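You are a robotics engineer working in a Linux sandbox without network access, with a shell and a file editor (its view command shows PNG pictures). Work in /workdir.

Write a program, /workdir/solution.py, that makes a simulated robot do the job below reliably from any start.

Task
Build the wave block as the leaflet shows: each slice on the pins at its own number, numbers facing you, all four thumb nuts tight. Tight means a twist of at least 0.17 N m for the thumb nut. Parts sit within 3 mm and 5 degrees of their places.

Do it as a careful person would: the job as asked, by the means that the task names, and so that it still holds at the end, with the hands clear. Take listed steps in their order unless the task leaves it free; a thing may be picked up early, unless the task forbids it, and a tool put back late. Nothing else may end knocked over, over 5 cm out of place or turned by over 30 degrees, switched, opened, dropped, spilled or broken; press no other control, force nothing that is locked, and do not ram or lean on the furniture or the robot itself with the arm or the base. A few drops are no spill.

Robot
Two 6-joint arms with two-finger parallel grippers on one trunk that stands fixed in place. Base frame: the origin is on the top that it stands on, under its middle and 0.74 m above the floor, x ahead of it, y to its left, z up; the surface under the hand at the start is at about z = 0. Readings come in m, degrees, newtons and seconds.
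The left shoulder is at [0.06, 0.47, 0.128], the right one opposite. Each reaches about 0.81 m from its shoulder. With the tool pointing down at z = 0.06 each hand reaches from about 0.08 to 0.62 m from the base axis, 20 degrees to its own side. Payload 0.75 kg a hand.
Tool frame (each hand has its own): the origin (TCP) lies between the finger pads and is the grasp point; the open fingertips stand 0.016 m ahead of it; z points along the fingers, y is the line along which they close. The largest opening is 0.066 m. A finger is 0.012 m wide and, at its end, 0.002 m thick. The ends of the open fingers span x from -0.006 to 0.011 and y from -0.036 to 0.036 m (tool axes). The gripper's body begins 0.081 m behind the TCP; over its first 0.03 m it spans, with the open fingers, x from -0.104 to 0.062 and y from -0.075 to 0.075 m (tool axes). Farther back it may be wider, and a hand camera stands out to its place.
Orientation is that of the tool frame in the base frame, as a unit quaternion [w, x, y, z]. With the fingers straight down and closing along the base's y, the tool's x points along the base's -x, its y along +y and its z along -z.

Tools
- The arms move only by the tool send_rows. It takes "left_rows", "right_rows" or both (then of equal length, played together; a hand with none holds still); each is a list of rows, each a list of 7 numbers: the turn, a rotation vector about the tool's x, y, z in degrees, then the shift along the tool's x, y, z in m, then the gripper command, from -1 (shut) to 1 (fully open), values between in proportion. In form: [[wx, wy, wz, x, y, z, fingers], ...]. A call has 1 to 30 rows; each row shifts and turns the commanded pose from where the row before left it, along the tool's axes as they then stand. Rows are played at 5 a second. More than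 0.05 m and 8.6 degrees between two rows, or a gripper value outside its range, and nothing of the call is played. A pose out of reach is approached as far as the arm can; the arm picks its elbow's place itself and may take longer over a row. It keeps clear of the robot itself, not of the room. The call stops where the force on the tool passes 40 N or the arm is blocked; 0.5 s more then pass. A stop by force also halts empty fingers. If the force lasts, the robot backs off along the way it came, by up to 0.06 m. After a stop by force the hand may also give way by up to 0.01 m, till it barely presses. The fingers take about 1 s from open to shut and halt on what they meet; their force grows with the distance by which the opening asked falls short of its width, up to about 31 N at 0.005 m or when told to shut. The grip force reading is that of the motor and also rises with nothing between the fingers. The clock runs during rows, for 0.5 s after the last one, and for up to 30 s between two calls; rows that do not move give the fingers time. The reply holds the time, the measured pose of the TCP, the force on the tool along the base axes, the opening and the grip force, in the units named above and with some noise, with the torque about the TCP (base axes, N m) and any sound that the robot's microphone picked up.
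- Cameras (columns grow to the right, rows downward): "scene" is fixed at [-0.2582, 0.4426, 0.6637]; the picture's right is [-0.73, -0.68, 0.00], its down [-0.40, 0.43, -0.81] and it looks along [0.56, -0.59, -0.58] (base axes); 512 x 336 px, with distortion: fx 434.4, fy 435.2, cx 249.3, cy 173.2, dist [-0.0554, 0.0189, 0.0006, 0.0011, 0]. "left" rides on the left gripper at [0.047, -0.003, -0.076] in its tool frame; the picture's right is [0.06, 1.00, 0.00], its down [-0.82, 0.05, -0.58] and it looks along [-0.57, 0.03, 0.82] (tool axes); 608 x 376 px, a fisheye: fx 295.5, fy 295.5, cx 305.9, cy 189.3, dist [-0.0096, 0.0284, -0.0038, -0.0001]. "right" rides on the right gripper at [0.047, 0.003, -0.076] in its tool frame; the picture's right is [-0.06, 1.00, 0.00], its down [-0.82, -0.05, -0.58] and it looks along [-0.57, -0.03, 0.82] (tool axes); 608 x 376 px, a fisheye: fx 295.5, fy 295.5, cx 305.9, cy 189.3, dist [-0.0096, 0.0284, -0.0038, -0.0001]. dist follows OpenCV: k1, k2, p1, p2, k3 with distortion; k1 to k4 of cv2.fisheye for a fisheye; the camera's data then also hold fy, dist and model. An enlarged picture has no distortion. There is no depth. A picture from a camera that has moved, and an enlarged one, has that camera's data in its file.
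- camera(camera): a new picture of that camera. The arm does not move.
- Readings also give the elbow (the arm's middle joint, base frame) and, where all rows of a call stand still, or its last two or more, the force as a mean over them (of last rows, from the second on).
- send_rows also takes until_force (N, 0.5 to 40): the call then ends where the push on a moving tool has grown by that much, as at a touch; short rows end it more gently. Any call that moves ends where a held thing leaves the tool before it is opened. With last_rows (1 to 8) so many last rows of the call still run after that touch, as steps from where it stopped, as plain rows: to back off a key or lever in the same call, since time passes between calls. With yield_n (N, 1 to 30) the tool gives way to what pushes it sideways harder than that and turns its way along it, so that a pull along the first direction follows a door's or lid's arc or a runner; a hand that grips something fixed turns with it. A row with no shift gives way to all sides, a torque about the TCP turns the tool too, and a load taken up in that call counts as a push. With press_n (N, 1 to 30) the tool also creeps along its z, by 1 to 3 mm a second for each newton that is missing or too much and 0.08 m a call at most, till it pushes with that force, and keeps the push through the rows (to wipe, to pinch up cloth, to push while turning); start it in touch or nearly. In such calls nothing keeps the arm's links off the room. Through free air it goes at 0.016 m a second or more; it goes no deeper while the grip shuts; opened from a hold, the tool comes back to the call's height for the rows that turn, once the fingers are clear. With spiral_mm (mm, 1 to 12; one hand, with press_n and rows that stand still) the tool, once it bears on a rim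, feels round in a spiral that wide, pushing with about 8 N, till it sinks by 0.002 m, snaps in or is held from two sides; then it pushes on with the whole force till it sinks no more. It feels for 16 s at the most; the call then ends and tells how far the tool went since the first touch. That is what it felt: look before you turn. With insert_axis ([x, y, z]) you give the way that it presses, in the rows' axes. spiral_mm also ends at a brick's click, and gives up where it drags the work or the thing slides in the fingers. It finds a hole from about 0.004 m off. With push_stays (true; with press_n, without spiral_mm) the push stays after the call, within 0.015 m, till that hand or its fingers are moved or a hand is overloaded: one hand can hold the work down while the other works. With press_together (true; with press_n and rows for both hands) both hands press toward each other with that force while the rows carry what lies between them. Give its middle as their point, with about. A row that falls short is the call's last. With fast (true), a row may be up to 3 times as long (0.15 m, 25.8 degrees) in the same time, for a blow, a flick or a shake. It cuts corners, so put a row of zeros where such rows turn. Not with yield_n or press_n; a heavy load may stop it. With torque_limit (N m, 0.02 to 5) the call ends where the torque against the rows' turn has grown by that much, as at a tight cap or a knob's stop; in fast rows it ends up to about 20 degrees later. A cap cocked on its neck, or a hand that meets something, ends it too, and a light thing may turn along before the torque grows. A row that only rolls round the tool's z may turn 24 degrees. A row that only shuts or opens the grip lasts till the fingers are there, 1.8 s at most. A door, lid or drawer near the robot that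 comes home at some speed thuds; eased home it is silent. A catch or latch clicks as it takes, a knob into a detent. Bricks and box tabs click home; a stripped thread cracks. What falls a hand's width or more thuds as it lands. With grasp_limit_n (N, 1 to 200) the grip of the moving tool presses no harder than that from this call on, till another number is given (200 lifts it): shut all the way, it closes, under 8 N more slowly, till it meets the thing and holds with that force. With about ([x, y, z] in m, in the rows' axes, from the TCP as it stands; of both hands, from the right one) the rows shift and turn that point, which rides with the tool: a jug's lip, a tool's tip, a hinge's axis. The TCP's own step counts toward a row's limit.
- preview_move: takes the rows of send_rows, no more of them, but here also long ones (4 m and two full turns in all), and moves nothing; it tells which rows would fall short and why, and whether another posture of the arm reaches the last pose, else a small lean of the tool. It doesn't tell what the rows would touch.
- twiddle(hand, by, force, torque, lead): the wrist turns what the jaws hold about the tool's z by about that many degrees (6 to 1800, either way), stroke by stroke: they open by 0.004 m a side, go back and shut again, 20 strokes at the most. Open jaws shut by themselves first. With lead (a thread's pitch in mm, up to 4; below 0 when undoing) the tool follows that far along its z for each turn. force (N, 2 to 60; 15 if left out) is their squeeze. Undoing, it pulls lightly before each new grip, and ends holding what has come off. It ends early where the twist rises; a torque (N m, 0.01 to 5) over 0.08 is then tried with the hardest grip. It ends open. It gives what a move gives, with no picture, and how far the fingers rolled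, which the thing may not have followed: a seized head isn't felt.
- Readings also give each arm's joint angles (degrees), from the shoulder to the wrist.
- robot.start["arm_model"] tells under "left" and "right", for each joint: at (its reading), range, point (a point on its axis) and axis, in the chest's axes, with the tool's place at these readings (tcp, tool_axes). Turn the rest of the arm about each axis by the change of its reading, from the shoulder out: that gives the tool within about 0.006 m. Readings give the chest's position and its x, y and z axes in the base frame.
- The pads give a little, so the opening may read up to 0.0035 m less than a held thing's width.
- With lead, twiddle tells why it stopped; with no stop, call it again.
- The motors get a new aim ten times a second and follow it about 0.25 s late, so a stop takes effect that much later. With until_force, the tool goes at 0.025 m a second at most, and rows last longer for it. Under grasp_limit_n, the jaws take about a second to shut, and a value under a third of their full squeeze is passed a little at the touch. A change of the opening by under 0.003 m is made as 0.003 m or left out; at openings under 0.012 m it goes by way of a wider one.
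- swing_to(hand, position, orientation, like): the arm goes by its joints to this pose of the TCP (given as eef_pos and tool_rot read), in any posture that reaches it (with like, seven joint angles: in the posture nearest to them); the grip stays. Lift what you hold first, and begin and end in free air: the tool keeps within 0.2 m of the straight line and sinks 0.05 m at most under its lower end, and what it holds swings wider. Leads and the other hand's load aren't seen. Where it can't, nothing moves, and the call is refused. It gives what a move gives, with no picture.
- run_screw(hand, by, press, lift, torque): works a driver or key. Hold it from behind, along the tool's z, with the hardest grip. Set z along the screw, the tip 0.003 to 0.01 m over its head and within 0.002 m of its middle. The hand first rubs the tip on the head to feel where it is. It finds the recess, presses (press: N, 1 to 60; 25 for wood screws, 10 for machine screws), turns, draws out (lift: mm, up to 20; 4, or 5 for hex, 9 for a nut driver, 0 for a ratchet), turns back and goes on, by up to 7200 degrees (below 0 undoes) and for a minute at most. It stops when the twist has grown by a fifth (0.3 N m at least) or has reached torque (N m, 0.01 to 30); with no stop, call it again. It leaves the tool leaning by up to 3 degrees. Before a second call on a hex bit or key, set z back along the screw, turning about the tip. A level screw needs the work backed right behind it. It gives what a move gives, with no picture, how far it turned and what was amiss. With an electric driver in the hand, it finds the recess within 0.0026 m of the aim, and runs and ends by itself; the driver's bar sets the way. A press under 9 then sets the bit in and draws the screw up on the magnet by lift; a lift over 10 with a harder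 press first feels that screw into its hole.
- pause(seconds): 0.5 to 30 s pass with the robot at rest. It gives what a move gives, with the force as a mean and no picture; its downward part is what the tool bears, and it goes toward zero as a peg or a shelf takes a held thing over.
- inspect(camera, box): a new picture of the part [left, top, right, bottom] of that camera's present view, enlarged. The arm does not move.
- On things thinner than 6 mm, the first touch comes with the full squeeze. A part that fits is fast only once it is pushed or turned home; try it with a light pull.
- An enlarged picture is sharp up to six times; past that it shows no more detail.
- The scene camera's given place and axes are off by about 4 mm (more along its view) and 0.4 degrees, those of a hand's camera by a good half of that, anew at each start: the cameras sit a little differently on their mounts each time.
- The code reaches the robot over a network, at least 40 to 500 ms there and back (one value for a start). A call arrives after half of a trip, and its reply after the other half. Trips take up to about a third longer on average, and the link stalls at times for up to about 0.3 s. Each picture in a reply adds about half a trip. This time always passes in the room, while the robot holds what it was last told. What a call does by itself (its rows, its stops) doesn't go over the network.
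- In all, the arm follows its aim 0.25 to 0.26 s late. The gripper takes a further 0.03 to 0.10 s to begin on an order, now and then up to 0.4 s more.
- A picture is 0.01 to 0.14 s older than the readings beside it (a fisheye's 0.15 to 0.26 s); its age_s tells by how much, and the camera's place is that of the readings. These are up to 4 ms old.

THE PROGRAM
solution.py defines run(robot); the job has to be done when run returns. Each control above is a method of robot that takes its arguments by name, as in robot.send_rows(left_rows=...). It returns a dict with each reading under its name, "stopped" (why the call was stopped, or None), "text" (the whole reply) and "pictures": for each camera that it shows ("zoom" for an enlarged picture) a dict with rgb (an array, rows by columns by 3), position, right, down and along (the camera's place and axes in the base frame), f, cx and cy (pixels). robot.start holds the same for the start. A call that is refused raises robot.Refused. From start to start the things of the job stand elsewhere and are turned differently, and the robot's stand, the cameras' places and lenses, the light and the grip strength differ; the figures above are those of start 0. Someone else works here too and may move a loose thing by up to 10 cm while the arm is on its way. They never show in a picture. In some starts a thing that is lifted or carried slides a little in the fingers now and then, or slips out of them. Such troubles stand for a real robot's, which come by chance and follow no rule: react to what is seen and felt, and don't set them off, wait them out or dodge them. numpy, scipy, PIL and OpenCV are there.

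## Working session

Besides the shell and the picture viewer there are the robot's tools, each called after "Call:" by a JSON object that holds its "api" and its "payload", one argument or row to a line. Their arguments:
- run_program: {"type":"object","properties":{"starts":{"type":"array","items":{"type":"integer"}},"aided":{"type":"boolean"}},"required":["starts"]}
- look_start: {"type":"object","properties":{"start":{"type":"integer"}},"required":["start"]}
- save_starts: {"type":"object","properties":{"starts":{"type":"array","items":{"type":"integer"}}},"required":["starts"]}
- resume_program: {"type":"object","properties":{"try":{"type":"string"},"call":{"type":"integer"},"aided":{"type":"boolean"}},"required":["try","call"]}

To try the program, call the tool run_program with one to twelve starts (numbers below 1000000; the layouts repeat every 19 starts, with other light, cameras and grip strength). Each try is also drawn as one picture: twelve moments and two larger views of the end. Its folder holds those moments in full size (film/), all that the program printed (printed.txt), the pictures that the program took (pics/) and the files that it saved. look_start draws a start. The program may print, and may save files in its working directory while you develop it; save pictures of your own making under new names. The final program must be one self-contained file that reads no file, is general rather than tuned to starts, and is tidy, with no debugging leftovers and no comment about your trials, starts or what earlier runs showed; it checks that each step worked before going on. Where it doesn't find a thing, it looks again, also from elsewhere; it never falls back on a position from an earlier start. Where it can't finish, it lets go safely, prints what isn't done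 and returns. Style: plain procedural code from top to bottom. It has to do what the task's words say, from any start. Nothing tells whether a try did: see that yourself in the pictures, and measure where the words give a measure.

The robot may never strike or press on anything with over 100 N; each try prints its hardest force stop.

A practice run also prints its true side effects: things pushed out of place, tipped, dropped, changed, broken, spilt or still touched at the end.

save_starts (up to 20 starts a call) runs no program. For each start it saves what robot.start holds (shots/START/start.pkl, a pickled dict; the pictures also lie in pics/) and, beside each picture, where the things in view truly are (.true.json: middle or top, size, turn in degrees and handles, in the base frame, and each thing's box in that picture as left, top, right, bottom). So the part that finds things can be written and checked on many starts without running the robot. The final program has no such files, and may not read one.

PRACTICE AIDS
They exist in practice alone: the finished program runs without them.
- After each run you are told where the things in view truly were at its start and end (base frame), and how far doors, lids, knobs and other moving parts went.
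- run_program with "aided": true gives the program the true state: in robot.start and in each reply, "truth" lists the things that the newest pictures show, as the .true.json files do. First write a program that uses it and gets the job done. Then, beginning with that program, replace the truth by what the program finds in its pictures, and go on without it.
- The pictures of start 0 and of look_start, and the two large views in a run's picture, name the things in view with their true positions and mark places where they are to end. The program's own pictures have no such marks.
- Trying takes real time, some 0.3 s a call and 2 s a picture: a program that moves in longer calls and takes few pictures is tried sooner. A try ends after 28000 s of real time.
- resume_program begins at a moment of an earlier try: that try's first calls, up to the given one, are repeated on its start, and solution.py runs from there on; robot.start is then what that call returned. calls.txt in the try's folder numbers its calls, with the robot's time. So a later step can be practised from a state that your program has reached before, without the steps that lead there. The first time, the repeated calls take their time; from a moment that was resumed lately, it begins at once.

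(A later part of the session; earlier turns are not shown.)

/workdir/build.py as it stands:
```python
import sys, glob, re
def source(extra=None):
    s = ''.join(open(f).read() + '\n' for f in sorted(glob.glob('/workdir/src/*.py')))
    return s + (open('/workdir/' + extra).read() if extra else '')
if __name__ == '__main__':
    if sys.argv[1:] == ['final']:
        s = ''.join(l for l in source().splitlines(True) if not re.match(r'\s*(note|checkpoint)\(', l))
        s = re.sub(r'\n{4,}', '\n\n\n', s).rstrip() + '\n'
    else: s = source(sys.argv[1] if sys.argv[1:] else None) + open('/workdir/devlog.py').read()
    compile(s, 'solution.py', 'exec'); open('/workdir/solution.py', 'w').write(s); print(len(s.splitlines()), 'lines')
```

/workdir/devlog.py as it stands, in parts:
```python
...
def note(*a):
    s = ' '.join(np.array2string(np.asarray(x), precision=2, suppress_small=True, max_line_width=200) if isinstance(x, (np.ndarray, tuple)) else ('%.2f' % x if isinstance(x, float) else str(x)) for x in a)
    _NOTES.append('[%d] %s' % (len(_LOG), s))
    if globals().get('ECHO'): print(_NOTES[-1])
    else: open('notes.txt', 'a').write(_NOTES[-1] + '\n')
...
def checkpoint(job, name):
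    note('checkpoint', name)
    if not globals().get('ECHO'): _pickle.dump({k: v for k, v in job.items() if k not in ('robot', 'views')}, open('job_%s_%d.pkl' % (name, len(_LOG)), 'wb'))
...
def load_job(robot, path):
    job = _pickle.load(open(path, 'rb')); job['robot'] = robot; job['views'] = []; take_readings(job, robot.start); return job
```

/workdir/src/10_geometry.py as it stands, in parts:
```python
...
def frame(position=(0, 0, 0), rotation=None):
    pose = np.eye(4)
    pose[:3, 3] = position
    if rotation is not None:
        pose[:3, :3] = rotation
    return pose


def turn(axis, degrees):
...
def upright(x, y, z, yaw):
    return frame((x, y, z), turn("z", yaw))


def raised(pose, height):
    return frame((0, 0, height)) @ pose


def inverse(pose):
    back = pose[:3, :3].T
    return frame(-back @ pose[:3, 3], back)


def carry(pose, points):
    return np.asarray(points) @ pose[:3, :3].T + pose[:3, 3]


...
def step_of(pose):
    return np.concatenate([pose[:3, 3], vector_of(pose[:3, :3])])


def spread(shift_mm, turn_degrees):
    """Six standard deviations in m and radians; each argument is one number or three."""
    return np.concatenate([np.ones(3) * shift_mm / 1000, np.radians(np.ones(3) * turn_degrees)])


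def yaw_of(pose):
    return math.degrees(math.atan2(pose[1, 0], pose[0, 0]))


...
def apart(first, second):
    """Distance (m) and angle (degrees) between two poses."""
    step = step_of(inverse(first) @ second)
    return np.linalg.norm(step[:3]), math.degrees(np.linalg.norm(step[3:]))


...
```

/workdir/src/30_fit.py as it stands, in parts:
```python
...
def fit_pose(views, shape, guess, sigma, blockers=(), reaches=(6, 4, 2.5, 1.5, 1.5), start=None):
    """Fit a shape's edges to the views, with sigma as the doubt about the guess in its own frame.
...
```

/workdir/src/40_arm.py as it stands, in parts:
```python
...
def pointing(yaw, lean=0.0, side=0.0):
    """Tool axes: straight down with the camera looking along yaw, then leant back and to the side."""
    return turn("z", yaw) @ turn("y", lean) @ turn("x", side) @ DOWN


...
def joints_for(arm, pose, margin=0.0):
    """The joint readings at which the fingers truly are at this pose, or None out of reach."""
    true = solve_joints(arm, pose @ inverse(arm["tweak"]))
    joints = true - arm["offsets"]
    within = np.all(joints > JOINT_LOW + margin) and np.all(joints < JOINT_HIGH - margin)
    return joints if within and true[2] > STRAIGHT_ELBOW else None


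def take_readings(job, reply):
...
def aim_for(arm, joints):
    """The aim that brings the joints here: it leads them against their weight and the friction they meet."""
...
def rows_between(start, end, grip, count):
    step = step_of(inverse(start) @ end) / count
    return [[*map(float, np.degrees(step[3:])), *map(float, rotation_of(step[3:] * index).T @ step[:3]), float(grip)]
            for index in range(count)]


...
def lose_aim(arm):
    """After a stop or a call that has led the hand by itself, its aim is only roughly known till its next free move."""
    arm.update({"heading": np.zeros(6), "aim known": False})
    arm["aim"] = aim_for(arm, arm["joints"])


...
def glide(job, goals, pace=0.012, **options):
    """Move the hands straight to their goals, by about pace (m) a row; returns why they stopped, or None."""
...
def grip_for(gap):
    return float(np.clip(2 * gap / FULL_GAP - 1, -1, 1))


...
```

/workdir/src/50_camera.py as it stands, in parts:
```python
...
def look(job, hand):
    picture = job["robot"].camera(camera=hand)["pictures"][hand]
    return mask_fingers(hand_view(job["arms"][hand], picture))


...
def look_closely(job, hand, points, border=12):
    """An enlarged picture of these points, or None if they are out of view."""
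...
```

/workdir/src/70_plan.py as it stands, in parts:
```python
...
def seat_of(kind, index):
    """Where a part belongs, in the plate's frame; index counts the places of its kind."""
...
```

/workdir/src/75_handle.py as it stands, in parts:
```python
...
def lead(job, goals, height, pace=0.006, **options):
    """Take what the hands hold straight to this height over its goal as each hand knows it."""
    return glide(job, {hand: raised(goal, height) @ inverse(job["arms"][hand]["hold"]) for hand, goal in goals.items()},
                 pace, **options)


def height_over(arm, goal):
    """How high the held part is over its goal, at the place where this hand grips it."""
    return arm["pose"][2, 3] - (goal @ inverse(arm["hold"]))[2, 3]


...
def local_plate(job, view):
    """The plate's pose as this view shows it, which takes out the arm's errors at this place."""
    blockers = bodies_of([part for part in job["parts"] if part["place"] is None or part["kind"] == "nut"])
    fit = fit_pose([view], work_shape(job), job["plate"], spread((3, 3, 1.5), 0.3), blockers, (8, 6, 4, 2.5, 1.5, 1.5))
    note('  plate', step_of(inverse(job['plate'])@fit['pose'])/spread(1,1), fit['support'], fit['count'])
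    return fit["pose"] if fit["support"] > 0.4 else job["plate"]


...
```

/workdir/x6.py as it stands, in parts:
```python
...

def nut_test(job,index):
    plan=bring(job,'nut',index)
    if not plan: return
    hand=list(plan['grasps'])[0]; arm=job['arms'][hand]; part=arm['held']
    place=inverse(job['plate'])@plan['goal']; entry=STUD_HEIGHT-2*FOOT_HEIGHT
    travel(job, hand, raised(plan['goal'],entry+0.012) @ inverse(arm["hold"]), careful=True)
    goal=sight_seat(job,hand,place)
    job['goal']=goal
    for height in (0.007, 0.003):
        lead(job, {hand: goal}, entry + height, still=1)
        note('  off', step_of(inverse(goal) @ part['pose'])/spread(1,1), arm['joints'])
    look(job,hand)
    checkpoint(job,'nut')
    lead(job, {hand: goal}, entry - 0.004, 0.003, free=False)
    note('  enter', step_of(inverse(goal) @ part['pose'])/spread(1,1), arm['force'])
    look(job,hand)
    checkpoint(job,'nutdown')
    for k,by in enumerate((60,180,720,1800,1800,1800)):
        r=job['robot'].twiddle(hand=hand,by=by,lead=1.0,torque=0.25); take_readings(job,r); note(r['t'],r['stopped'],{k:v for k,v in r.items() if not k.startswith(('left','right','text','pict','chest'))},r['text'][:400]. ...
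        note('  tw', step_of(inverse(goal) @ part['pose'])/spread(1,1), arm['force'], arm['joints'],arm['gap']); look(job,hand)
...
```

View /workdir/v/a.png

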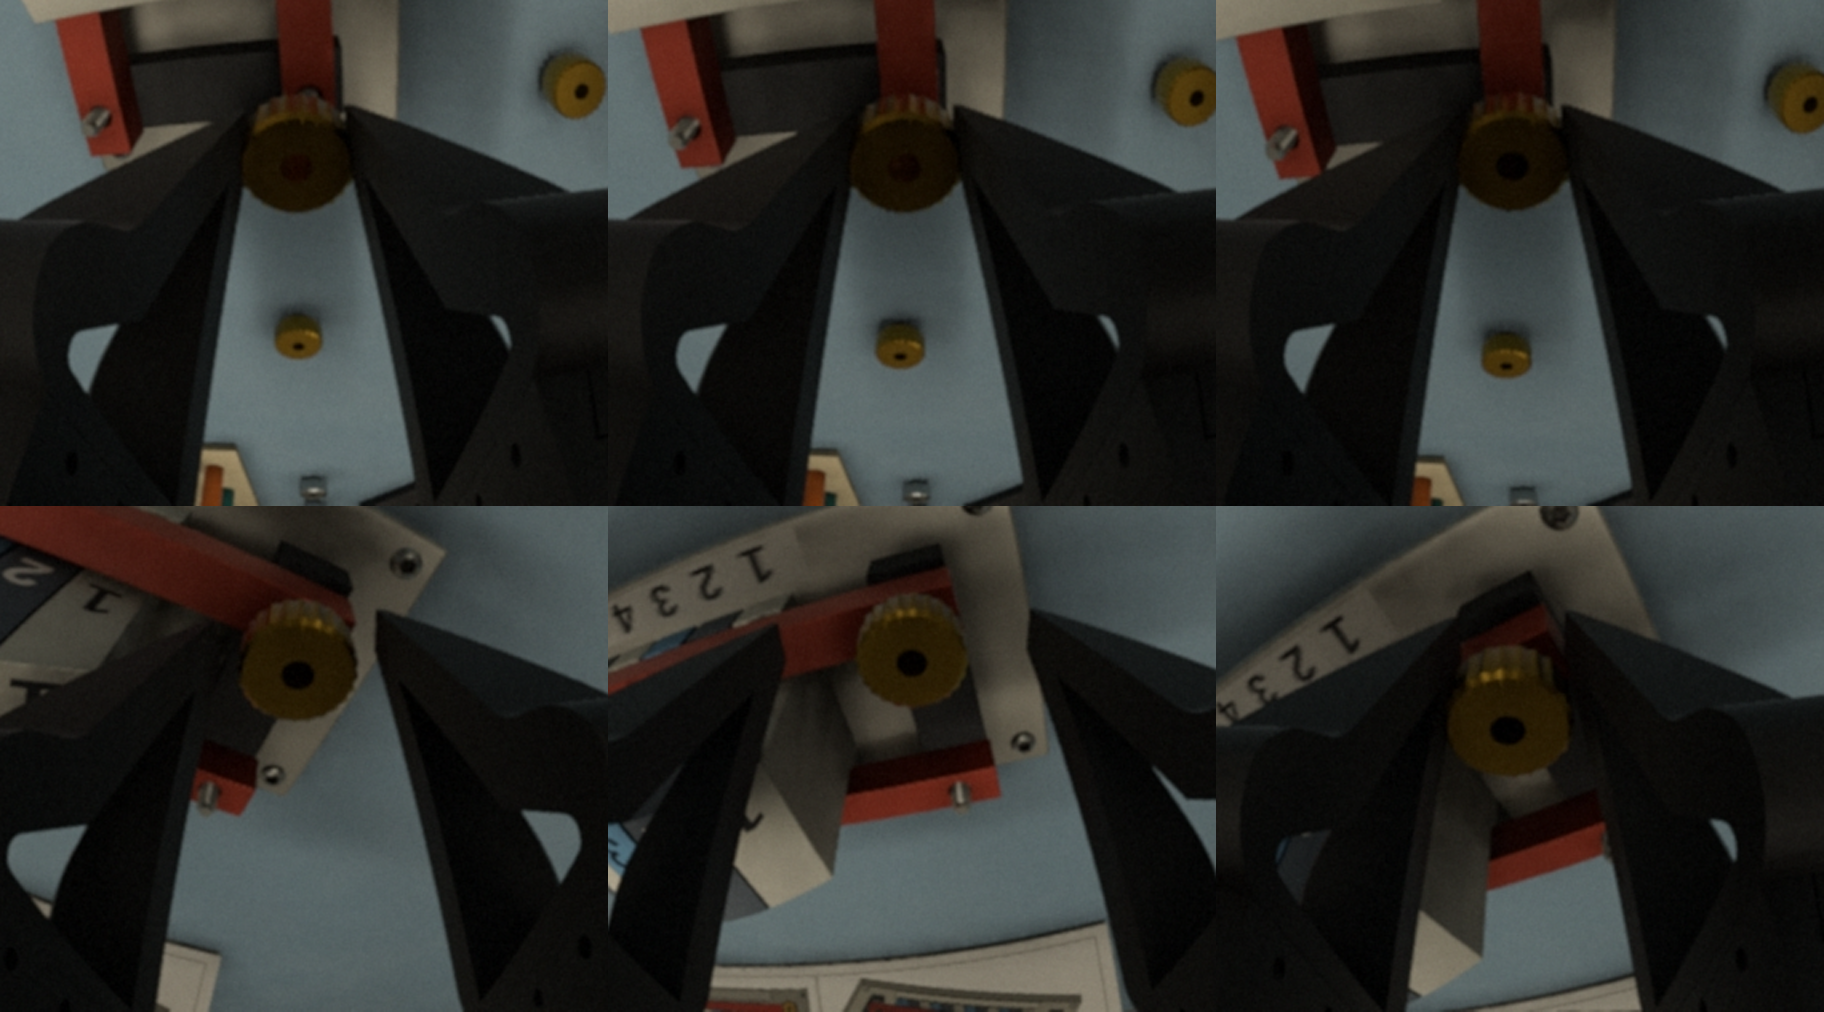

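```bash
cd /workdir; ls runs/011_start0 | head -20; tail -32 runs/011_start0/calls.txt | cut -c1-200; python3 - <<'E'
s=open('/workdir/x5.py').read()
s=s[:s.index('def nut_test')]
s+='''
def measure(job,hand,part,place):
    view=look(job,hand); plate=local_plate(job,view); goal=plate@place
    best=None
    for h in (0,0.003,0.006):
        fit=fit_pose([view],part['shape'],raised(goal,h),spread((0.5,0.5,4),0.5),(),(6,4,2.5,1.5,1.5))
        if best is None or fit['support']>best['support']: best=fit
    note('  nut at',step_of(inverse(goal)@best['pose'])/spread(1,1),best['support'],best['count'],'in tool',carry(inverse(view['tool']),best['pose'][:3,3])*1000)
def rows(job,hand,rs,**k):
    r=job['robot'].send_rows(**{hand+'_rows':[[float(x) for x in a] for a in rs]},**k); take_readings(job,r); arm=job['arms'][hand]
    note('   t',r['t'],'pos',arm['pose'][:3,3]*1000,'j6',arm['joints'][5],'gap',arm['gap']*1000,'F',arm['force'],'T',arm['torque'],'grip',r[hand+'_grasp_force'],r.get('sound',''))
    return r
def run(robot):
    job=load_job(robot,'/workdir/runs/011_start0/job_nutdown_17.pkl')
    hand='right'; arm=job['arms'][hand]; part=arm['held']; place=inverse(job['plate'])@job['goal']; place=seat_of('nut',0)@upright(0,0,0,yaw_of(place))
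    arm['held']=None
    op=grip_for(0.032)
    for k in range(26):
        r=rows(job,hand,[[0,0,22.5,0,0,0.00006,-1]]*4,torque_limit=0.08)
        if r['stopped']:
            note(r['text'][-300:]); break
        rows(job,hand,[[0,0,0,0,0,0,op]]+[[0,0,-22.5,0,0,0,op]]*4)
        if k%4==0: measure(job,hand,part,place)
        rows(job,hand,[[0,0,0,0,0,0,-1]])
    checkpoint(job,'snug')
    rows(job,hand,[[0,0,0,0,0,0,-1]]*3)
    rows(job,hand,[[0,0,0,0,0,0,op]])
    measure(job,hand,part,place)
'''
open('/workdir/x6.py','w').write(s)
E
python3 build.py x6.py
```

```text
calls.txt
film
film.png
job_nut_15.pkl
job_nutdown_17.pkl
log.pkl
notes.txt
pics
printed.txt
solution.py
461 732.4 s send_rows
462 732.5 s camera
463 732.9 s camera
464 737.5 s send_rows
465 739.4 s send_rows
466 739.5 s camera
467 740.7 s send_rows
468 742.5 s send_rows
469 742.6 s camera
470 743.7 s send_rows
471 745.0 s send_rows
472 749.1 s send_rows
473 750.3 s send_rows
474 751.8 s send_rows
475 751.9 s camera
476 753.1 s send_rows
477 754.1 s send_rows
478 754.3 s camera
479 755.6 s send_rows
480 755.7 s camera
481 761.9 s twiddle
482 762.0 s camera
483 801.2 s twiddle
484 801.4 s camera
485 894.0 s twiddle
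486 894.1 s camera
487 955.1 s twiddle
488 955.2 s camera
489 957.4 s twiddle
490 957.5 s camera
491 959.7 s twiddle
492 959.9 s camera
1948 lines
```

Call:
{"api": "resume_program", "payload": {
  "try": "011_start0",
  "call": 480
}}

```text
start 0: the program ran to its end; ended at 825 s after 47 calls; force stops 0; side effects: none; picture: runs/012_start0/film.png
truly, at the start (base frame, m): contour slice middle [0.249, -0.432, 0.036], turned -83.0 degrees; contour slice middle [0.174, 0.072, 0.039], turned -68.0 degrees; contour slice middle [0.448, -0.496, 0.039], turned -101.0 degrees; contour slice middle [0.372, 0.139, 0.038], turned -89.0 degrees; contour slice middle [0.355, -0.42, 0.035], turned -177.0 degrees; contour slice middle [0.287, 0.071, 0.031], turned 53.0 degrees; contour slice middle [0.451, 0.197, 0.028], turned 111.0 degrees; contour slice middle [0.476, -0.426, 0.029], turned -53.0 degrees; contour slice middle [0.277, 0.174, 0.033], turned -96.0 degrees; contour slice middle [0.275, -0.478, 0.038], turned -93.0 degrees; contour slice middle [0.417, 0.103, 0.043], turned -89.0 degrees; contour slice middle [0.272, -0.385, 0.046], turned -93.0 degrees; spacer block middle [0.403, -0.056, 0.008], turned -176.0 degrees; clamp bar middle [0.315, -0.178, 0.008], turned -84.0 degrees; spacer block middle [0.409, -0.319, 0.008], turned -6.0 degrees; clamp bar middle [0.366, -0.149, 0.008], turned -89.0 degrees
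truly, at the end (base frame, m): contour slice middle [0.225, -0.04, 0.05], turned -90.0 degrees; contour slice middle [0.225, -0.059, 0.053], turned -90.0 degrees; contour slice middle [0.225, -0.079, 0.053], turned -90.0 degrees; contour slice middle [0.225, -0.097, 0.052], turned -90.0 degrees; contour slice middle [0.225, -0.116, 0.049], turned -90.0 degrees; contour slice middle [0.225, -0.135, 0.045], turned -90.0 degrees; contour slice middle [0.225, -0.154, 0.042], turned -90.0 degrees; contour slice middle [0.225, -0.173, 0.043], turned -90.0 degrees; contour slice middle [0.225, -0.192, 0.047], turned -90.0 degrees; contour slice middle [0.225, -0.211, 0.052], turned -90.0 degrees; contour slice middle [0.225, -0.23, 0.057], turned -90.0 degrees; contour slice middle [0.225, -0.249, 0.06], turned -90.0 degrees; spacer block middle [0.224, 0.006, 0.022], turned 90.0 degrees; clamp bar middle [0.194, -0.144, 0.037], turned -90.0 degrees; spacer block middle [0.224, -0.295, 0.022], turned 90.0 degrees; clamp bar middle [0.256, -0.145, 0.037], turned -90.0 degrees
calls 47 real 157 cpu 1
```

```bash
cd /workdir; cat runs/012_start0/notes.txt | cut -c1-220
```

```text
[1]    t 757.60 pos [193.46   4.36  73.23] j6 73.39 gap 21.30 F [-1.1 -0.6  6.7] T [-0.2  -0.03  0.03] grip 30.90 
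[2]    t 760.20 pos [193.49   3.81  70.85] j6 -15.44 gap 32.30 F [-0.6 -1.9  1.9] T [ 0.03 -0.03  0.03] grip 0.00 
[3]   plate [-1.97  0.63 -0.25 -0.09 -0.03  0.11] 0.31 105
[3]   nut at [-0.43  0.71  5.59 -0.25  0.01  0.01] 0.72 82 in tool [ 0.14  0.33 22.06]
[4]    t 761.70 pos [192.89   3.4   70.15] j6 -15.79 gap 21.30 F [-0.85 -1.1   3.04] T [ 0.09  0.01 -0.05] grip 30.90 
[5]    t 763.50 pos [193.56   4.26  69.84] j6 73.46 gap 21.30 F [-1.2 -4.3  0. ] T [ 0.02 -0.08  0.06] grip 31.10 
[6]    t 766.20 pos [193.     3.61  68.66] j6 -15.02 gap 32.30 F [-0.6 -2.2  1.2] T [ 0.08 -0.01 -0.03] grip 0.00 
[7]    t 767.40 pos [192.99   2.81  68.66] j6 -15.67 gap 21.30 F [-2.02 -5.28  0.29] T [ 0.2   0.02 -0.07] grip 31.00 
[8]    t 769.20 pos [192.86   4.56  68.25] j6 73.27 gap 21.30 F [-0.9  0.3  1.1] T [-0.04 -0.02  0.02] grip 31.00 
[9]    t 771.20 pos [193.09   3.31  67.76] j6 -15.38 gap 32.30 F [0.2 3.8 2. ] T [-0.16  0.04 -0.01] grip 0.00 
[10]    t 772.20 pos [193.09   3.3   67.26] j6 -15.62 gap 21.30 F [-0.98 -1.08  1.81] T [ 0.15 -0.08 -0.04] grip 31.60 
[11]    t 774.00 pos [193.26   4.36  67.15] j6 73.64 gap 21.30 F [-0.5  1.6  2.5] T [-0.08 -0.01  0.02] grip 31.00 
[12]    t 776.30 pos [193.59   2.81  67.47] j6 -15.37 gap 32.30 F [-0.8  0.8  1.7] T [-0.16 -0.03  0.02] grip 0.10 
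[13]    t 777.50 pos [193.09   3.11  67.37] j6 -15.95 gap 21.30 F [-0.9  -1.33  1.87] T [ 0.17 -0.1   0.01] grip 30.70 
[14]    t 779.30 pos [193.26   4.36  67.05] j6 73.12 gap 21.30 F [-0.9 -0.4 -0.2] T [ 0.02 -0.04  0.05] grip 31.10 
[15]    t 781.10 pos [193.09   3.51  66.36] j6 -15.28 gap 32.30 F [-1.3 -1.8  0.2] T [ 0.15 -0.02  0.03] grip 0.10 
[16]   plate [-1.94  0.45  0.09  0.05  0.09 -0.18] 0.25 98
[16]   nut at [-0.85  0.87  4.62 -0.23 -0.21 -0.01] 0.70 82 in tool [-0.13  0.34 18.55]
[17]    t 782.60 pos [192.98   2.11  66.39] j6 -15.74 gap 21.30 F [-1.49 -4.24  1.17] T [-0.02  0.05 -0.03] grip 31.40 
[18]    t 784.50 pos [192.26   4.36  65.96] j6 73.31 gap 21.30 F [0.  1.5 2.5] T [0.08 0.02 0.06] grip 31.50 
[19]    t 786.30 pos [193.09   3.21  65.97] j6 -15.22 gap 32.30 F [-1.6 -4.7  0.6] T [ 0.08 -0.01 -0.02] grip 0.10 
[20]    t 787.30 pos [192.99   2.9   65.87] j6 -15.96 gap 21.30 F [-1.79 -3.14  0.14] T [ 0.13 -0.1  -0.03] grip 31.30 
[21]    t 789.10 pos [193.06   4.46  65.56] j6 73.18 gap 21.30 F [-0.3 -0.7 -0.4] T [ 0.07 -0.04  0.  ] grip 30.90 
[22]    t 791.00 pos [193.29   3.41  65.36] j6 -15.20 gap 32.30 F [-1.4 -1.8  0.2] T [ 0.12 -0.03 -0.03] grip 0.20 
[23]    t 792.00 pos [192.99   3.1   65.27] j6 -15.86 gap 21.30 F [-1.45 -4.19 -0.04] T [ 0.17 -0.05 -0.01] grip 31.00 
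[24]    t 793.80 pos [193.06   4.46  64.96] j6 73.53 gap 21.30 F [-1.7  0.9 -0.1] T [ 0.03 -0.04  0.04] grip 30.70 
[25]    t 795.80 pos [193.18   2.    63.87] j6 -15.53 gap 32.30 F [-0.9 -3.6 -0.4] T [ 0.05 -0.01 -0.02] grip 0.00 
[26]    t 796.80 pos [193.08   2.    63.77] j6 -15.68 gap 21.30 F [-1.06 -2.92  0.61] T [ 0.1   0.01 -0.02] grip 30.90 
[27]    t 798.60 pos [192.26   4.16  63.36] j6 73.17 gap 21.30 F [-1.2  0.4 -0.4] T [-0.03 -0.02  0.05] grip 30.70 
[28]    t 800.90 pos [192.99   2.1   62.78] j6 -15.47 gap 32.30 F [ 1.2 -0.3  0.2] T [-0.01  0.02 -0.03] grip 0.10 
[29]   plate [-0.87  0.05 -0.35  0.07 -0.04  0.37] 0.51 100
[29]   nut at [-0.05  0.08  4.06 -0.07 -0.02 -0.  ] 0.67 82 in tool [-2.15  0.16 16.04]
[30]    t 802.30 pos [192.79   2.3   62.68] j6 -15.60 gap 21.30 F [-0.63 -2.    1.07] T [ 0.1  -0.01  0.  ] grip 31.00 
[31]    t 804.10 pos [192.26   4.36  62.56] j6 73.06 gap 21.30 F [-2.1  2.7  0.9] T [-0.01 -0.01  0.04] grip 31.00 
[32]    t 805.90 pos [193.39   2.5   62.28] j6 -15.34 gap 32.30 F [0.5 2.  1.3] T [-0.17  0.03  0.  ] grip 0.10 
[33]    t 807.00 pos [192.89   2.8   62.17] j6 -15.79 gap 21.30 F [0.6  1.81 0.83] T [-0.01  0.08  0.01] grip 31.10 
[34]    t 809.00 pos [192.66   4.36  61.96] j6 73.24 gap 21.30 F [-1.1  1.2  0.6] T [-0.05  0.04  0.03] grip 30.90 
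[35]    t 810.90 pos [193.29   2.41  61.78] j6 -15.17 gap 32.30 F [2.  4.6 1.2] T [-0.18  0.04  0.01] grip 0.00 
[36]    t 811.90 pos [193.09   2.4   61.78] j6 -15.63 gap 21.30 F [-0.7  -2.28  0.09] T [ 0.19  0.06 -0.01] grip 31.40 
[37]    t 813.70 pos [192.36   4.25  61.46] j6 73.16 gap 21.30 F [-1.2  1.4  0.2] T [0.   0.03 0.1 ] grip 30.40 
[38]    t 815.60 pos [193.28   2.41  61.39] j6 -15.28 gap 32.30 F [-0.7 -3.3 -0.7] T [ 0.15 -0.04  0.01] grip 0.20 
[39]    t 816.60 pos [193.08   2.1   61.49] j6 -15.88 gap 21.40 F [-2.44 -7.1  -0.27] T [ 0.13 -0.04  0.  ] grip 31.00 
[40]    t 818.40 pos [192.06   4.26  61.47] j6 73.02 gap 21.30 F [-0.4  1.7  0.5] T [-0.07  0.09  0.1 ] grip 30.90 
[41]    t 820.20 pos [192.89   2.71  60.98] j6 -15.03 gap 32.30 F [1.2 4.2 2.3] T [-0.12  0.04  0.01] grip 0.00 
[42]   plate [ 0.75 -0.88  0.21  0.03 -0.02 -0.04] 0.23 93
[42]   nut at [-0.79  0.9   2.92 -0.28 -0.05  0.01] 0.69 82 in tool [-1.18  0.16 14.86]
[43]    t 821.50 pos [192.99   2.5   60.88] j6 -15.62 gap 21.40 F [0.4  2.74 1.13] T [-0.01  0.01  0.01] grip 31.20 
[44] stopped: stopped in row 3 (right hand): the torque grew by the amount asked; the commanded pose is now the measured one
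[44]    t 822.70 pos [192.71   3.1   61.47] j6 10.91 gap 21.40 F [0.5 0.  3.3] T [0.03 0.02 0.  ] grip 30.60 
[44] 1161, -0.2708, 0.353]
right joints allow a turn about the tool's z of: [160.0, -180.0]
chest position: [-0.0001, 0.0, 0.1281]
chest axes: [[1.0, 0.0, 0.0], [0.0, 1.0, 0.0], [0.0, 0.0, 1.0]]
stopped in row 3 (right hand): the torque grew by the amount asked; the commanded pose is now the measured one
[44] checkpoint snug
[45]    t 824.00 pos [192.7    3.1   61.47] j6 10.14 gap 21.40 F [0.41 2.08 1.34] T [-0.12  0.09 -0.06] grip 31.00 
[46]    t 825.00 pos [192.6    3.2   61.47] j6 10.10 gap 32.30 F [ 0.01 -0.49  0.06] T [ 0.08 -0.08 -0.02] grip 0.10 
[47]   plate [-0.83 -0.69  0.06 -0.22  0.02  0.12] 0.54 109
[47]   nut at [ 0.26 -0.18  2.3  -0.03  0.06  0.  ] 0.74 80 in tool [-1.21 -0.22 15.74]
```

```bash
cd /workdir; python3 - <<'E'
s=open('/workdir/x6.py').read()
s=s[:s.index('def run(robot)')]
s+='''
def stroke(job,hand,tool,plan,**options):
    """plan: list of (roll, grip)"""
    arm=job['arms'][hand]; arm['heading']=np.zeros(6); joints=joints_for(arm,tool,-5); aim=aim_for(arm,joints)
    n=int(apart(arm['aim'],aim)[1]/8)+1
    rs=rows_between(arm['aim'],aim,arm['grip'],n); total=0
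    for roll,grip in plan:
        c=max(1,math.ceil(abs(roll)/24)); rs+=[[0,0,roll/c,0,0,0,grip]]*c; total+=roll; arm['grip']=grip
    arm['aim']=aim@frame(rotation=turn('z',total))
    r=rows(job,hand,rs,**options)
    if r['stopped']: lose_aim(arm)
    lag=joints[5]+total+arm['bias'][5]-arm['joints'][5]
    note('     lag',lag,'miss',(arm['pose'][:3,3]-tool[:3,3])*1000)
    return lag,joints
def run(robot):
    job=load_job(robot,'/workdir/runs/011_start0/job_nutdown_17.pkl')
    hand='right'; arm=job['arms'][hand]; part=arm['held']; place=inverse(job['plate'])@job['goal']; place=seat_of('nut',0)@upright(0,0,0,yaw_of(place))
    goal=job['goal']; entry=0.0086
    down=arm['pose']
    glide(job,{hand:raised(arm['pose'],0.006)},0.003,free=False); note('pull unturned',height_over(arm,goal)*1000,arm['force'])
    lead(job, {hand: goal}, entry - 0.005, 0.003, free=False); note('down',height_over(arm,goal)*1000,arm['force'])
    rows(job,hand,[[0,0,20,0,0,0,-1]]*3); arm['aim']=arm['aim']@frame(rotation=turn('z',60)); note('turned',height_over(arm,goal)*1000,arm['force'])
    glide(job,{hand:raised(arm['pose'],0.006)},0.003,free=False); note('pull turned',height_over(arm,goal)*1000,arm['force'])
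    op=grip_for(0.031)
    tool=frame(carry(down,arm['hold'][:3,3]*[1,1,0]),pointing(yaw_of(down)+180))
    note('tool',tool[:3,3]*1000,down[:3,3]*1000,apart(tool,down))
    arm['held']=None
    stroke(job,hand,tool@frame(rotation=turn('z',60)),[(0,-1),(0,op),(-90,op)])
    tool=tool@frame(rotation=turn('z',-30))
    for k in range(20):
        lag,joints=stroke(job,hand,tool,[(0,-1),(150,-1),(0,-1)],grasp_limit_n=10)
        if lag>1.5: break
        lag,joints=stroke(job,hand,tool@frame(rotation=turn('z',150)),[(0,op),(-150,op),(0,op)])
        joints[5]-=150; miss=np.clip(joints-arm['joints'],-1,1); miss[5]=0; arm['bias']=np.clip(arm['bias']+0.3*miss,-3,3)
        if k%4==0: measure(job,hand,part,place)
        tool=raised(tool,-0.001*150/360)
    job['tool']=tool
    checkpoint(job,'snug')
    stroke(job,hand,tool@frame(rotation=turn('z',150)),[(0,op),(-150,op),(0,op)])
    measure(job,hand,part,place)
    checkpoint(job,'open')
    stroke(job,hand,tool,[(0,-1),(0,-1),(0,-1)],grasp_limit_n=200)
    for k in range(14):
        tool=tool@frame(rotation=turn('z',2))
        stroke(job,hand,tool,[(0,-1),(0,-1),(0,-1),(0,-1),(0,-1)])
    stroke(job,hand,tool,[(0,op)])
    measure(job,hand,part,place)
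'''
open('/workdir/x6.py','w').write(s)
E
python3 build.py x6.py
```

```text
1979 lines
```

Call:
{"api": "resume_program", "payload": {
  "try": "011_start0",
  "call": 480
}}

```text
start 0: the program ran to its end; ended at 926 s after 69 calls; force stops 0; side effects: none; picture: runs/013_start0/film.png
truly, at the start (base frame, m): contour slice middle [0.249, -0.432, 0.036], turned -83.0 degrees; contour slice middle [0.174, 0.072, 0.039], turned -68.0 degrees; contour slice middle [0.448, -0.496, 0.039], turned -101.0 degrees; contour slice middle [0.372, 0.139, 0.038], turned -89.0 degrees; contour slice middle [0.355, -0.42, 0.035], turned -177.0 degrees; contour slice middle [0.287, 0.071, 0.031], turned 53.0 degrees; contour slice middle [0.451, 0.197, 0.028], turned 111.0 degrees; contour slice middle [0.476, -0.426, 0.029], turned -53.0 degrees; contour slice middle [0.277, 0.174, 0.033], turned -96.0 degrees; contour slice middle [0.275, -0.478, 0.038], turned -93.0 degrees; contour slice middle [0.417, 0.103, 0.043], turned -89.0 degrees; contour slice middle [0.272, -0.385, 0.046], turned -93.0 degrees; spacer block middle [0.403, -0.056, 0.008], turned -176.0 degrees; clamp bar middle [0.315, -0.178, 0.008], turned -84.0 degrees; spacer block middle [0.409, -0.319, 0.008], turned -6.0 degrees; clamp bar middle [0.366, -0.149, 0.008], turned -89.0 degrees
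truly, at the end (base frame, m): contour slice middle [0.225, -0.04, 0.05], turned -90.0 degrees; contour slice middle [0.225, -0.059, 0.053], turned -90.0 degrees; contour slice middle [0.225, -0.079, 0.053], turned -90.0 degrees; contour slice middle [0.225, -0.097, 0.052], turned -90.0 degrees; contour slice middle [0.225, -0.116, 0.049], turned -90.0 degrees; contour slice middle [0.225, -0.135, 0.045], turned -90.0 degrees; contour slice middle [0.225, -0.154, 0.042], turned -90.0 degrees; contour slice middle [0.225, -0.173, 0.043], turned -90.0 degrees; contour slice middle [0.225, -0.192, 0.047], turned -90.0 degrees; contour slice middle [0.225, -0.211, 0.052], turned -90.0 degrees; contour slice middle [0.225, -0.23, 0.057], turned -90.0 degrees; contour slice middle [0.225, -0.249, 0.06], turned -90.0 degrees; spacer block middle [0.224, 0.006, 0.021], turned 90.0 degrees; clamp bar middle [0.194, -0.146, 0.037], turned -90.0 degrees; spacer block middle [0.224, -0.295, 0.022], turned 90.0 degrees; clamp bar middle [0.255, -0.145, 0.037], turned -90.0 degrees
calls 69 real 513 cpu 1
```

```bash
cd /workdir; cat runs/013_start0/notes.txt | cut -c1-160
```

```text
[1] pull unturned 11.94 [ 1.2  3.7 -4. ]
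[2] down 6.52 [ 0.2  3.7 11.6]
[3]    t 759.40 pos [193.34   4.31  73.93] j6 43.39 gap 21.30 F [-0.8  0.3  4.6] T [-0.28 -0.1   0.04] grip 30.70 
[3] turned 6.33 [-0.8  0.3  4.6]
[4] pull turned 10.45 [ -2.9  -6.3 -19.8]
[4] tool [192.99   4.61  73.44] [192.79   3.9   73.43] [0.   0.98]
[5]    t 762.90 pos [193.54   3.9   78.33] j6 -45.14 gap 31.40 F [-0.2  1.4  0.5] T [-0.16  0.01  0.02] grip 0.10 
[5]      lag -0.92 miss [ 0.56 -0.71  4.89]
[6]    t 766.40 pos [193.93   4.53  79.65] j6 104.16 gap 21.80 F [-3.3 -5.6  1.7] T [-0.18  0.13  0.01] grip 8.50 
[6]      lag 0.06 miss [ 0.94 -0.08  6.21]
[7]    t 769.20 pos [193.05   4.49  76.43] j6 -45.40 gap 30.70 F [ 0.  0. -1.] T [ 0.04  0.04 -0.06] grip 0.00 
[7]      lag -0.58 miss [ 0.06 -0.12  2.99]
[8]   plate [-1.34 -0.38 -1.6   0.2  -0.12  0.05] 0.61 102
[8]   nut at [-0.46 -0.43  6.2   0.12 -0.08  0.  ] 0.61 79 in tool [ 0.46  0.24 29.05]
[9]    t 772.70 pos [194.42   4.03  78.15] j6 104.09 gap 21.80 F [-2.1 -3.5  3.1] T [-0.3   0.15  0.01] grip 8.50 
[9]      lag 0.13 miss [ 1.43 -0.58  5.13]
[10]    t 775.50 pos [192.95   5.19  75.82] j6 -45.43 gap 30.70 F [0.7 3.  0.9] T [ 0.02  0.01 -0.04] grip 0.10 
[10]      lag -0.55 miss [-0.03  0.58  2.79]
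[11]    t 778.80 pos [193.92   4.22  75.55] j6 104.19 gap 21.80 F [-2.8 -5.4 -0.5] T [0.08 0.03 0.05] grip 8.20 
[11]      lag 0.04 miss [ 0.94 -0.39  2.94]
[12]    t 781.60 pos [191.66   3.99  73.05] j6 -45.48 gap 30.70 F [-1.6 -3.3 -1.9] T [ 0.07 -0.08  0.  ] grip 0.00 
[12]      lag -0.50 miss [-1.33 -0.62  0.44]
[13]    t 785.60 pos [195.61   3.62  75.45] j6 104.00 gap 21.80 F [-1.4 -6.6  1.7] T [ 0.04 -0.08  0.05] grip 8.60 
[13]      lag 0.23 miss [ 2.63 -0.99  3.26]
[14]    t 788.40 pos [192.75   4.48  72.23] j6 -45.47 gap 30.70 F [1.1 0.1 0.2] T [ 0.02  0.03 -0.01] grip 0.10 
[14]      lag -0.51 miss [-0.24 -0.13  0.04]
[15]    t 791.70 pos [193.53   4.72  74.35] j6 104.14 gap 21.80 F [-3.  -8.9  0.8] T [ 0.22 -0.05  0.01] grip 8.10 
[15]      lag 0.09 miss [0.54 0.11 2.58]
[16]    t 794.50 pos [191.86   4.69  71.54] j6 -45.38 gap 30.70 F [ 0.7  3.2 -0.1] T [0.06 0.   0.01] grip 0.00 
[16]      lag -0.60 miss [-1.13  0.08 -0.23]
[17]   plate [-1.56 -0.51 -1.87  0.11 -0.07  0.1 ] 0.60 100
[17]   nut at [-0.62 -0.43  4.72  0.05 -0.14 -0.01] 0.66 79 in tool [ 0.92 -0.5  25.73]
[18]    t 798.00 pos [193.43   4.71  72.45] j6 104.34 gap 21.80 F [-0.4  1.4 -0.3] T [-0.14  0.16  0.04] grip 8.00 
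[18]      lag -0.12 miss [0.44 0.1  1.09]
[19]    t 800.90 pos [191.56   4.59  70.45] j6 -45.43 gap 30.70 F [1.8 6.1 0.6] T [-0.18  0.02  0.  ] grip 0.10 
[19]      lag -0.55 miss [-1.43 -0.02 -0.91]
[20]    t 804.10 pos [192.73   5.11  71.75] j6 104.35 gap 21.80 F [-0.6  1.5 -0.9] T [-0.14  0.15  0.  ] grip 8.40 
[20]      lag -0.13 miss [-0.25  0.5   0.8 ]
[21]    t 806.90 pos [191.26   4.08  69.64] j6 -45.67 gap 30.70 F [ 0.5  2.2 -0.4] T [-0.03  0.    0.03] grip 0.00 
[21]      lag -0.31 miss [-1.73 -0.53 -1.3 ]
[22]    t 810.10 pos [193.33   4.82  71.96] j6 104.17 gap 21.80 F [-1.6  0.5 -0.3] T [-0.12  0.09  0.07] grip 9.00 
[22]      lag 0.06 miss [0.34 0.21 1.43]
[23]    t 813.00 pos [190.86   4.59  69.46] j6 -45.47 gap 30.70 F [1.1 5.9 0.6] T [-0.17  0.   -0.04] grip 0.10 
[23]      lag -0.51 miss [-2.12 -0.02 -1.07]
[24]    t 816.20 pos [193.42   4.71  71.06] j6 104.04 gap 21.80 F [-1.1 -0.8 -0.2] T [-0.07  0.01  0.07] grip 8.70 
[24]      lag 0.19 miss [0.44 0.1  0.95]
[25]    t 819.00 pos [191.56   5.18  69.74] j6 -45.75 gap 30.70 F [1.7 7.3 1.8] T [-0.15  0.06  0.  ] grip 0.00 
[25]      lag -0.24 miss [-1.42  0.57 -0.37]
[26]   plate [-1.42 -0.36 -1.59  0.07 -0.15  0.06] 0.60 100
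[26]   nut at [-0.49 -0.4   3.15  0.11 -0.18 -0.01] 0.66 79 in tool [ 1.68 -0.87 25.37]
[27]    t 822.90 pos [192.83   4.9   69.85] j6 104.45 gap 21.80 F [ 0.6  1.9 -0.3] T [-0.07  0.14  0.04] grip 8.20 
[27]      lag -0.22 miss [-0.15  0.29  0.16]
[28]    t 825.70 pos [191.56   3.68  68.26] j6 -45.42 gap 30.70 F [ 0.6  4.3 -0.8] T [-0.02  0.04 -0.03] grip 0.10 
[28]      lag -0.56 miss [-1.43 -0.93 -1.44]
[29]    t 829.10 pos [193.43   4.6   69.95] j6 104.26 gap 21.80 F [-1.2  2.  -0.6] T [-0.07  0.13  0.02] grip 8.90 
[29]      lag -0.03 miss [ 0.44 -0.01  0.67]
[30]    t 832.00 pos [191.85   3.68  68.55] j6 -45.25 gap 30.70 F [1.6 5.1 0.2] T [-0.17  0.02  0.02] grip 0.10 
[30]      lag -0.73 miss [-1.13 -0.93 -0.73]
[31]    t 835.20 pos [193.13   4.81  69.95] j6 104.22 gap 21.80 F [-0.4  1.   0.2] T [-0.16  0.08  0.02] grip 8.80 
[31]      lag 0.01 miss [0.14 0.2  1.09]
[32]    t 838.00 pos [190.95   3.58  67.86] j6 -45.51 gap 30.70 F [ 0.9  2.8 -0.6] T [-0.06 -0.03 -0.01] grip 0.10 
[32]      lag -0.47 miss [-2.03 -1.03 -1.  ]
[33]    t 842.00 pos [192.93   5.11  70.95] j6 104.36 gap 21.80 F [-1.7 -2.5  0.2] T [0.03 0.02 0.04] grip 8.60 
[33]      lag -0.13 miss [-0.05  0.5   2.5 ]
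[34]    t 845.00 pos [191.44   2.58  68.36] j6 -45.68 gap 30.70 F [-2.1 -4.1 -2.6] T [ 0.19  0.   -0.03] grip 0.10 
[34]      lag -0.30 miss [-1.54 -2.03 -0.08]
[35]   plate [-1.31 -0.64 -1.47  0.17 -0.16  0.05] 0.61 99
[35]   nut at [-0.63 -0.43  1.8   0.14 -0.17 -0.  ] 0.68 77 in tool [-0.58 -1.89 25.33]
[36]    t 848.70 pos [193.62   4.51  72.05] j6 104.23 gap 21.80 F [-0.8  1.2  0.1] T [-0.17  0.1   0.07] grip 8.80 
[36]      lag -0.01 miss [ 0.64 -0.1   4.02]
[37]    t 851.50 pos [192.25   4.57  68.83] j6 -45.65 gap 30.70 F [1.2 6.6 0.7] T [-0.11 -0.02 -0.03] grip 0.00 
[37]      lag -0.34 miss [-0.73 -0.04  0.8 ]
[38]    t 854.80 pos [193.33   4.81  70.15] j6 104.20 gap 21.80 F [0.4 0.1 0.4] T [-0.13  0.07  0.01] grip 9.00 
[38]      lag 0.03 miss [0.34 0.2  2.54]
[39]    t 857.60 pos [192.05   4.18  67.94] j6 -45.48 gap 30.70 F [2.4 7.6 0.6] T [-0.14  0.05  0.02] grip 0.10 
[39]      lag -0.50 miss [-0.94 -0.43  0.33]
[40]    t 861.60 pos [187.37   7.92  70.43] j6 104.21 gap 20.50 F [-4.2 -0.2  1.4] T [0.26 0.11 0.04] grip 7.70 
[40]      lag 0.01 miss [-5.61  3.31  3.23]
[41]    t 864.40 pos [191.56   4.27  68.14] j6 -45.50 gap 31.50 F [1.4 4.5 0.4] T [-0.05  0.09 -0.01] grip 0.00 
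[41]      lag -0.49 miss [-1.43 -0.34  0.94]
[42]    t 867.90 pos [188.07   7.42  70.73] j6 104.23 gap 21.30 F [-2.   4.7 -1.3] T [-0.06  0.17  0.12] grip 9.00 
[42]      lag -0.00 miss [-4.92  2.81  3.96]
[43]    t 870.80 pos [191.26   4.27  67.24] j6 -45.80 gap 31.20 F [-0.4  2.  -0.9] T [ 0.05 -0.04  0.  ] grip 0.10 
[43]      lag -0.18 miss [-1.73 -0.34  0.46]
[44]   plate [-1.52 -0.55 -1.93  0.19 -0.08 -0.03] 0.60 99
[44]   nut at [-0.62 -0.41  0.86  0.17 -0.16 -0.  ] 0.61 79 in tool [ 1.03 -1.44 25.42]
[45]    t 874.80 pos [189.26   7.21  69.73] j6 104.09 gap 21.60 F [-0.7  6.1  2.9] T [-0.17  0.08  0.11] grip 7.20 
[45]      lag 0.14 miss [-3.73  2.6   3.37]
[46]    t 877.70 pos [190.85   2.78  65.86] j6 -45.29 gap 31.70 F [ 0.5  3.8 -0.6] T [-0.11  0.01 -0.02] grip 0.00 
[46]      lag -0.69 miss [-2.14 -1.83 -0.5 ]
[47]    t 881.60 pos [188.86   7.31  69.23] j6 103.77 gap 21.10 F [-2.8  5.4  0.7] T [-0.17  0.    0.08] grip 9.00 
[47]      lag 0.46 miss [-4.13  2.7   3.29]
[48]    t 884.60 pos [191.25   3.87  66.44] j6 -45.76 gap 31.00 F [ 0.5  1.4 -0.2] T [ 0.01 -0.01 -0.01] grip 0.00 
[48]      lag -0.23 miss [-1.73 -0.74  0.5 ]
[49]    t 887.90 pos [189.85   7.11  69.23] j6 104.02 gap 21.90 F [-3.1 -1.3  0.7] T [-0.08  0.2   0.09] grip 7.70 
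[49]      lag 0.21 miss [-3.13  2.5   3.71]
[50]    t 890.70 pos [191.95   4.17  66.54] j6 -45.63 gap 30.70 F [2.3 6.  0.3] T [-0.16  0.08 -0.06] grip 0.10 
[50]      lag -0.36 miss [-1.04 -0.44  1.01]
[50] checkpoint snug
[51]    t 896.90 pos [192.04   3.37  65.94] j6 -45.67 gap 30.70 F [1.  3.7 0.2] T [-0.02  0.01 -0.02] grip 0.20 
[51]      lag -0.32 miss [-0.94 -1.24  0.83]
[52]   plate [-1.59 -0.17 -1.89  0.09 -0.06  0.16] 0.59 98
[52]   nut at [-0.67 -0.59  1.21  0.27 -0.3  -0.03] 0.67 79 in tool [ 0.03 -1.11 23.63]
[52] checkpoint open
[53]    t 898.80 pos [193.44   2.36  66.54] j6 -45.97 gap 22.90 F [-2.01 -6.87 -3.2 ] T [0.31 0.05 0.02] grip 31.10 
[53]      lag 0.19 miss [ 0.45 -2.25  1.43]
[54]    t 900.70 pos [193.44   2.28  66.65] j6 -44.50 gap 22.90 F [-1.82 -6.92 -2.27] T [0.24 0.01 0.19] grip 31.30 
[54]      lag 0.72 miss [ 0.45 -2.33  1.54]
[55]    t 902.50 pos [193.44   2.21  66.75] j6 -42.39 gap 22.90 F [-1.19 -4.38 -0.2 ] T [ 0.22 -0.05  0.19] grip 31.00 
[55]      lag 0.60 miss [ 0.45 -2.4   1.64]
[56]    t 904.30 pos [193.34   2.24  66.75] j6 -40.37 gap 22.90 F [-1.41 -6.5  -0.09] T [ 0.21 -0.03  0.18] grip 31.00 
[56]      lag 0.57 miss [ 0.35 -2.37  1.64]
[57]    t 906.10 pos [193.24   2.18  66.86] j6 -37.82 gap 22.70 F [-1.51 -7.07 -0.08] T [ 0.18 -0.08  0.03] grip 31.20 
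[57]      lag 0.01 miss [ 0.25 -2.43  1.75]
[58]    t 908.00 pos [193.53   1.91  66.96] j6 -35.91 gap 22.40 F [-1.66 -7.43 -0.02] T [ 0.2  -0.12 -0.02] grip 31.00 
[58]      lag 0.09 miss [ 0.55 -2.7   1.85]
[59]    t 909.80 pos [193.53   1.55  66.98] j6 -33.98 gap 22.20 F [-2.08 -8.58 -1.1 ] T [ 0.2  -0.07  0.06] grip 30.70 
[59]      lag 0.16 miss [ 0.54 -3.06  1.87]
[60]    t 911.60 pos [193.23   1.38  66.89] j6 -31.90 gap 22.10 F [ -2.84 -11.78  -1.25] T [ 0.2  -0.05 -0.03] grip 31.20 
[60]      lag 0.07 miss [ 0.25 -3.23  1.78]
[61]    t 913.50 pos [193.14   1.4   66.89] j6 -30.21 gap 21.80 F [-0.2  -2.44  1.35] T [-0.33  0.11  0.08] grip 30.80 
[61]      lag 0.37 miss [ 0.15 -3.21  1.78]
[62]    t 915.30 pos [193.04   1.74  66.88] j6 -27.97 gap 21.60 F [-0.08 -0.68  2.26] T [-0.21  0.02  0.07] grip 31.00 
[62]      lag 0.12 miss [ 0.06 -2.87  1.78]
[63]    t 917.10 pos [192.95   1.87  66.88] j6 -25.93 gap 21.40 F [-0.86 -3.9   0.23] T [-0.07  0.16  0.  ] grip 31.40 
[63]      lag 0.07 miss [-0.04 -2.74  1.78]
[64]    t 918.90 pos [192.96   2.19  66.88] j6 -24.00 gap 21.40 F [-0.78 -2.37  0.32] T [-0.09  0.22  0.04] grip 31.10 
[64]      lag 0.14 miss [-0.03 -2.42  1.77]
[65]    t 920.80 pos [192.96   2.41  66.88] j6 -22.29 gap 21.30 F [-0.93 -4.75 -0.01] T [-0.1   0.16  0.12] grip 30.80 
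[65]      lag 0.41 miss [-0.02 -2.2   1.77]
[66]    t 922.60 pos [192.97   2.44  66.98] j6 -20.50 gap 21.30 F [-2.39 -7.89 -0.37] T [ 0.14 -0.08  0.16] grip 31.30 
[66]      lag 0.61 miss [-0.01 -2.17  1.87]
[67]    t 924.40 pos [192.98   2.76  66.98] j6 -18.71 gap 21.30 F [-1.98 -6.6  -0.46] T [ 0.16 -0.01  0.22] grip 31.00 
[67]      lag 0.82 miss [-0.   -1.85  1.87]
[68]    t 925.60 pos [193.18   2.77  67.07] j6 -18.30 gap 31.40 F [-1.43 -4.25 -1.97] T [-0.18  0.02  0.01] grip 0.00 
[68]      lag 0.40 miss [ 0.19 -1.84  1.97]
[69]   plate [-1.04 -0.54 -0.96 -0.07  0.39  0.22] 0.59 99
[69]   nut at [ 0.29 -0.05 -0.48 -0.05  0.14  0.02] 0.71 79 in tool [-1.53  0.09 24.27]
```

```bash
cd /workdir; python3 - <<'E'
s=open('/workdir/x6.py').read()
s=s[:s.index('def run(robot)')]
s+='''
def run(robot):
    job=load_job(robot,'/workdir/runs/013_start0/job_open_52.pkl')
    hand='right'; arm=job['arms'][hand]; part=[p for p in job['parts'] if p['kind']=='nut' and p['pose'][2,3]>0.02][0]; place=inverse(job['plate'])@job['goal']; place=seat_of('nut',0)@upright(0,0,0,yaw_of(place))
    tool=job['tool']@frame(rotation=turn('z',28)); arm['heading']=np.zeros(6); arm['aim']=aim_for(arm,joints_for(arm,tool)); arm['grip']=-1
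    for k in range(40):
        tool=tool@frame(rotation=turn('z',3))
        stroke(job,hand,tool,[(0,-1),(0,-1)])
    stroke(job,hand,tool,[(0,0)])
    measure(job,hand,part,place)
    look_closely(job,hand,[carry(job['goal'],[0,0,0.01])])
'''
open('/workdir/x6.py','w').write(s)
E
python3 build.py x6.py
```

```text
1957 lines
```

Call:
{"api": "resume_program", "payload": {
  "try": "013_start0",
  "call": 547
}}

```text
start 0: the program ran to its end; ended at 976 s after 43 calls; force stops 0; side effects: none; picture: runs/014_start0/film.png
truly, at the start (base frame, m): contour slice middle [0.249, -0.432, 0.036], turned -83.0 degrees; contour slice middle [0.174, 0.072, 0.039], turned -68.0 degrees; contour slice middle [0.448, -0.496, 0.039], turned -101.0 degrees; contour slice middle [0.372, 0.139, 0.038], turned -89.0 degrees; contour slice middle [0.355, -0.42, 0.035], turned -177.0 degrees; contour slice middle [0.287, 0.071, 0.031], turned 53.0 degrees; contour slice middle [0.451, 0.197, 0.028], turned 111.0 degrees; contour slice middle [0.476, -0.426, 0.029], turned -53.0 degrees; contour slice middle [0.277, 0.174, 0.033], turned -96.0 degrees; contour slice middle [0.275, -0.478, 0.038], turned -93.0 degrees; contour slice middle [0.417, 0.103, 0.043], turned -89.0 degrees; contour slice middle [0.272, -0.385, 0.046], turned -93.0 degrees; spacer block middle [0.403, -0.056, 0.008], turned -176.0 degrees; clamp bar middle [0.315, -0.178, 0.008], turned -84.0 degrees; spacer block middle [0.409, -0.319, 0.008], turned -6.0 degrees; clamp bar middle [0.366, -0.149, 0.008], turned -89.0 degrees
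truly, at the end (base frame, m): contour slice middle [0.225, -0.04, 0.05], turned -90.0 degrees; contour slice middle [0.225, -0.059, 0.053], turned -90.0 degrees; contour slice middle [0.225, -0.079, 0.053], turned -90.0 degrees; contour slice middle [0.225, -0.097, 0.052], turned -90.0 degrees; contour slice middle [0.225, -0.116, 0.049], turned -90.0 degrees; contour slice middle [0.225, -0.135, 0.045], turned -90.0 degrees; contour slice middle [0.225, -0.154, 0.042], turned -90.0 degrees; contour slice middle [0.225, -0.173, 0.043], turned -90.0 degrees; contour slice middle [0.225, -0.192, 0.047], turned -90.0 degrees; contour slice middle [0.225, -0.211, 0.052], turned -90.0 degrees; contour slice middle [0.225, -0.23, 0.057], turned -90.0 degrees; contour slice middle [0.225, -0.249, 0.06], turned -90.0 degrees; spacer block middle [0.224, 0.006, 0.021], turned 90.0 degrees; clamp bar middle [0.194, -0.146, 0.037], turned -90.0 degrees; spacer block middle [0.224, -0.295, 0.022], turned 90.0 degrees; clamp bar middle [0.255, -0.145, 0.037], turned -90.0 degrees
calls 43 real 305 cpu 1
```

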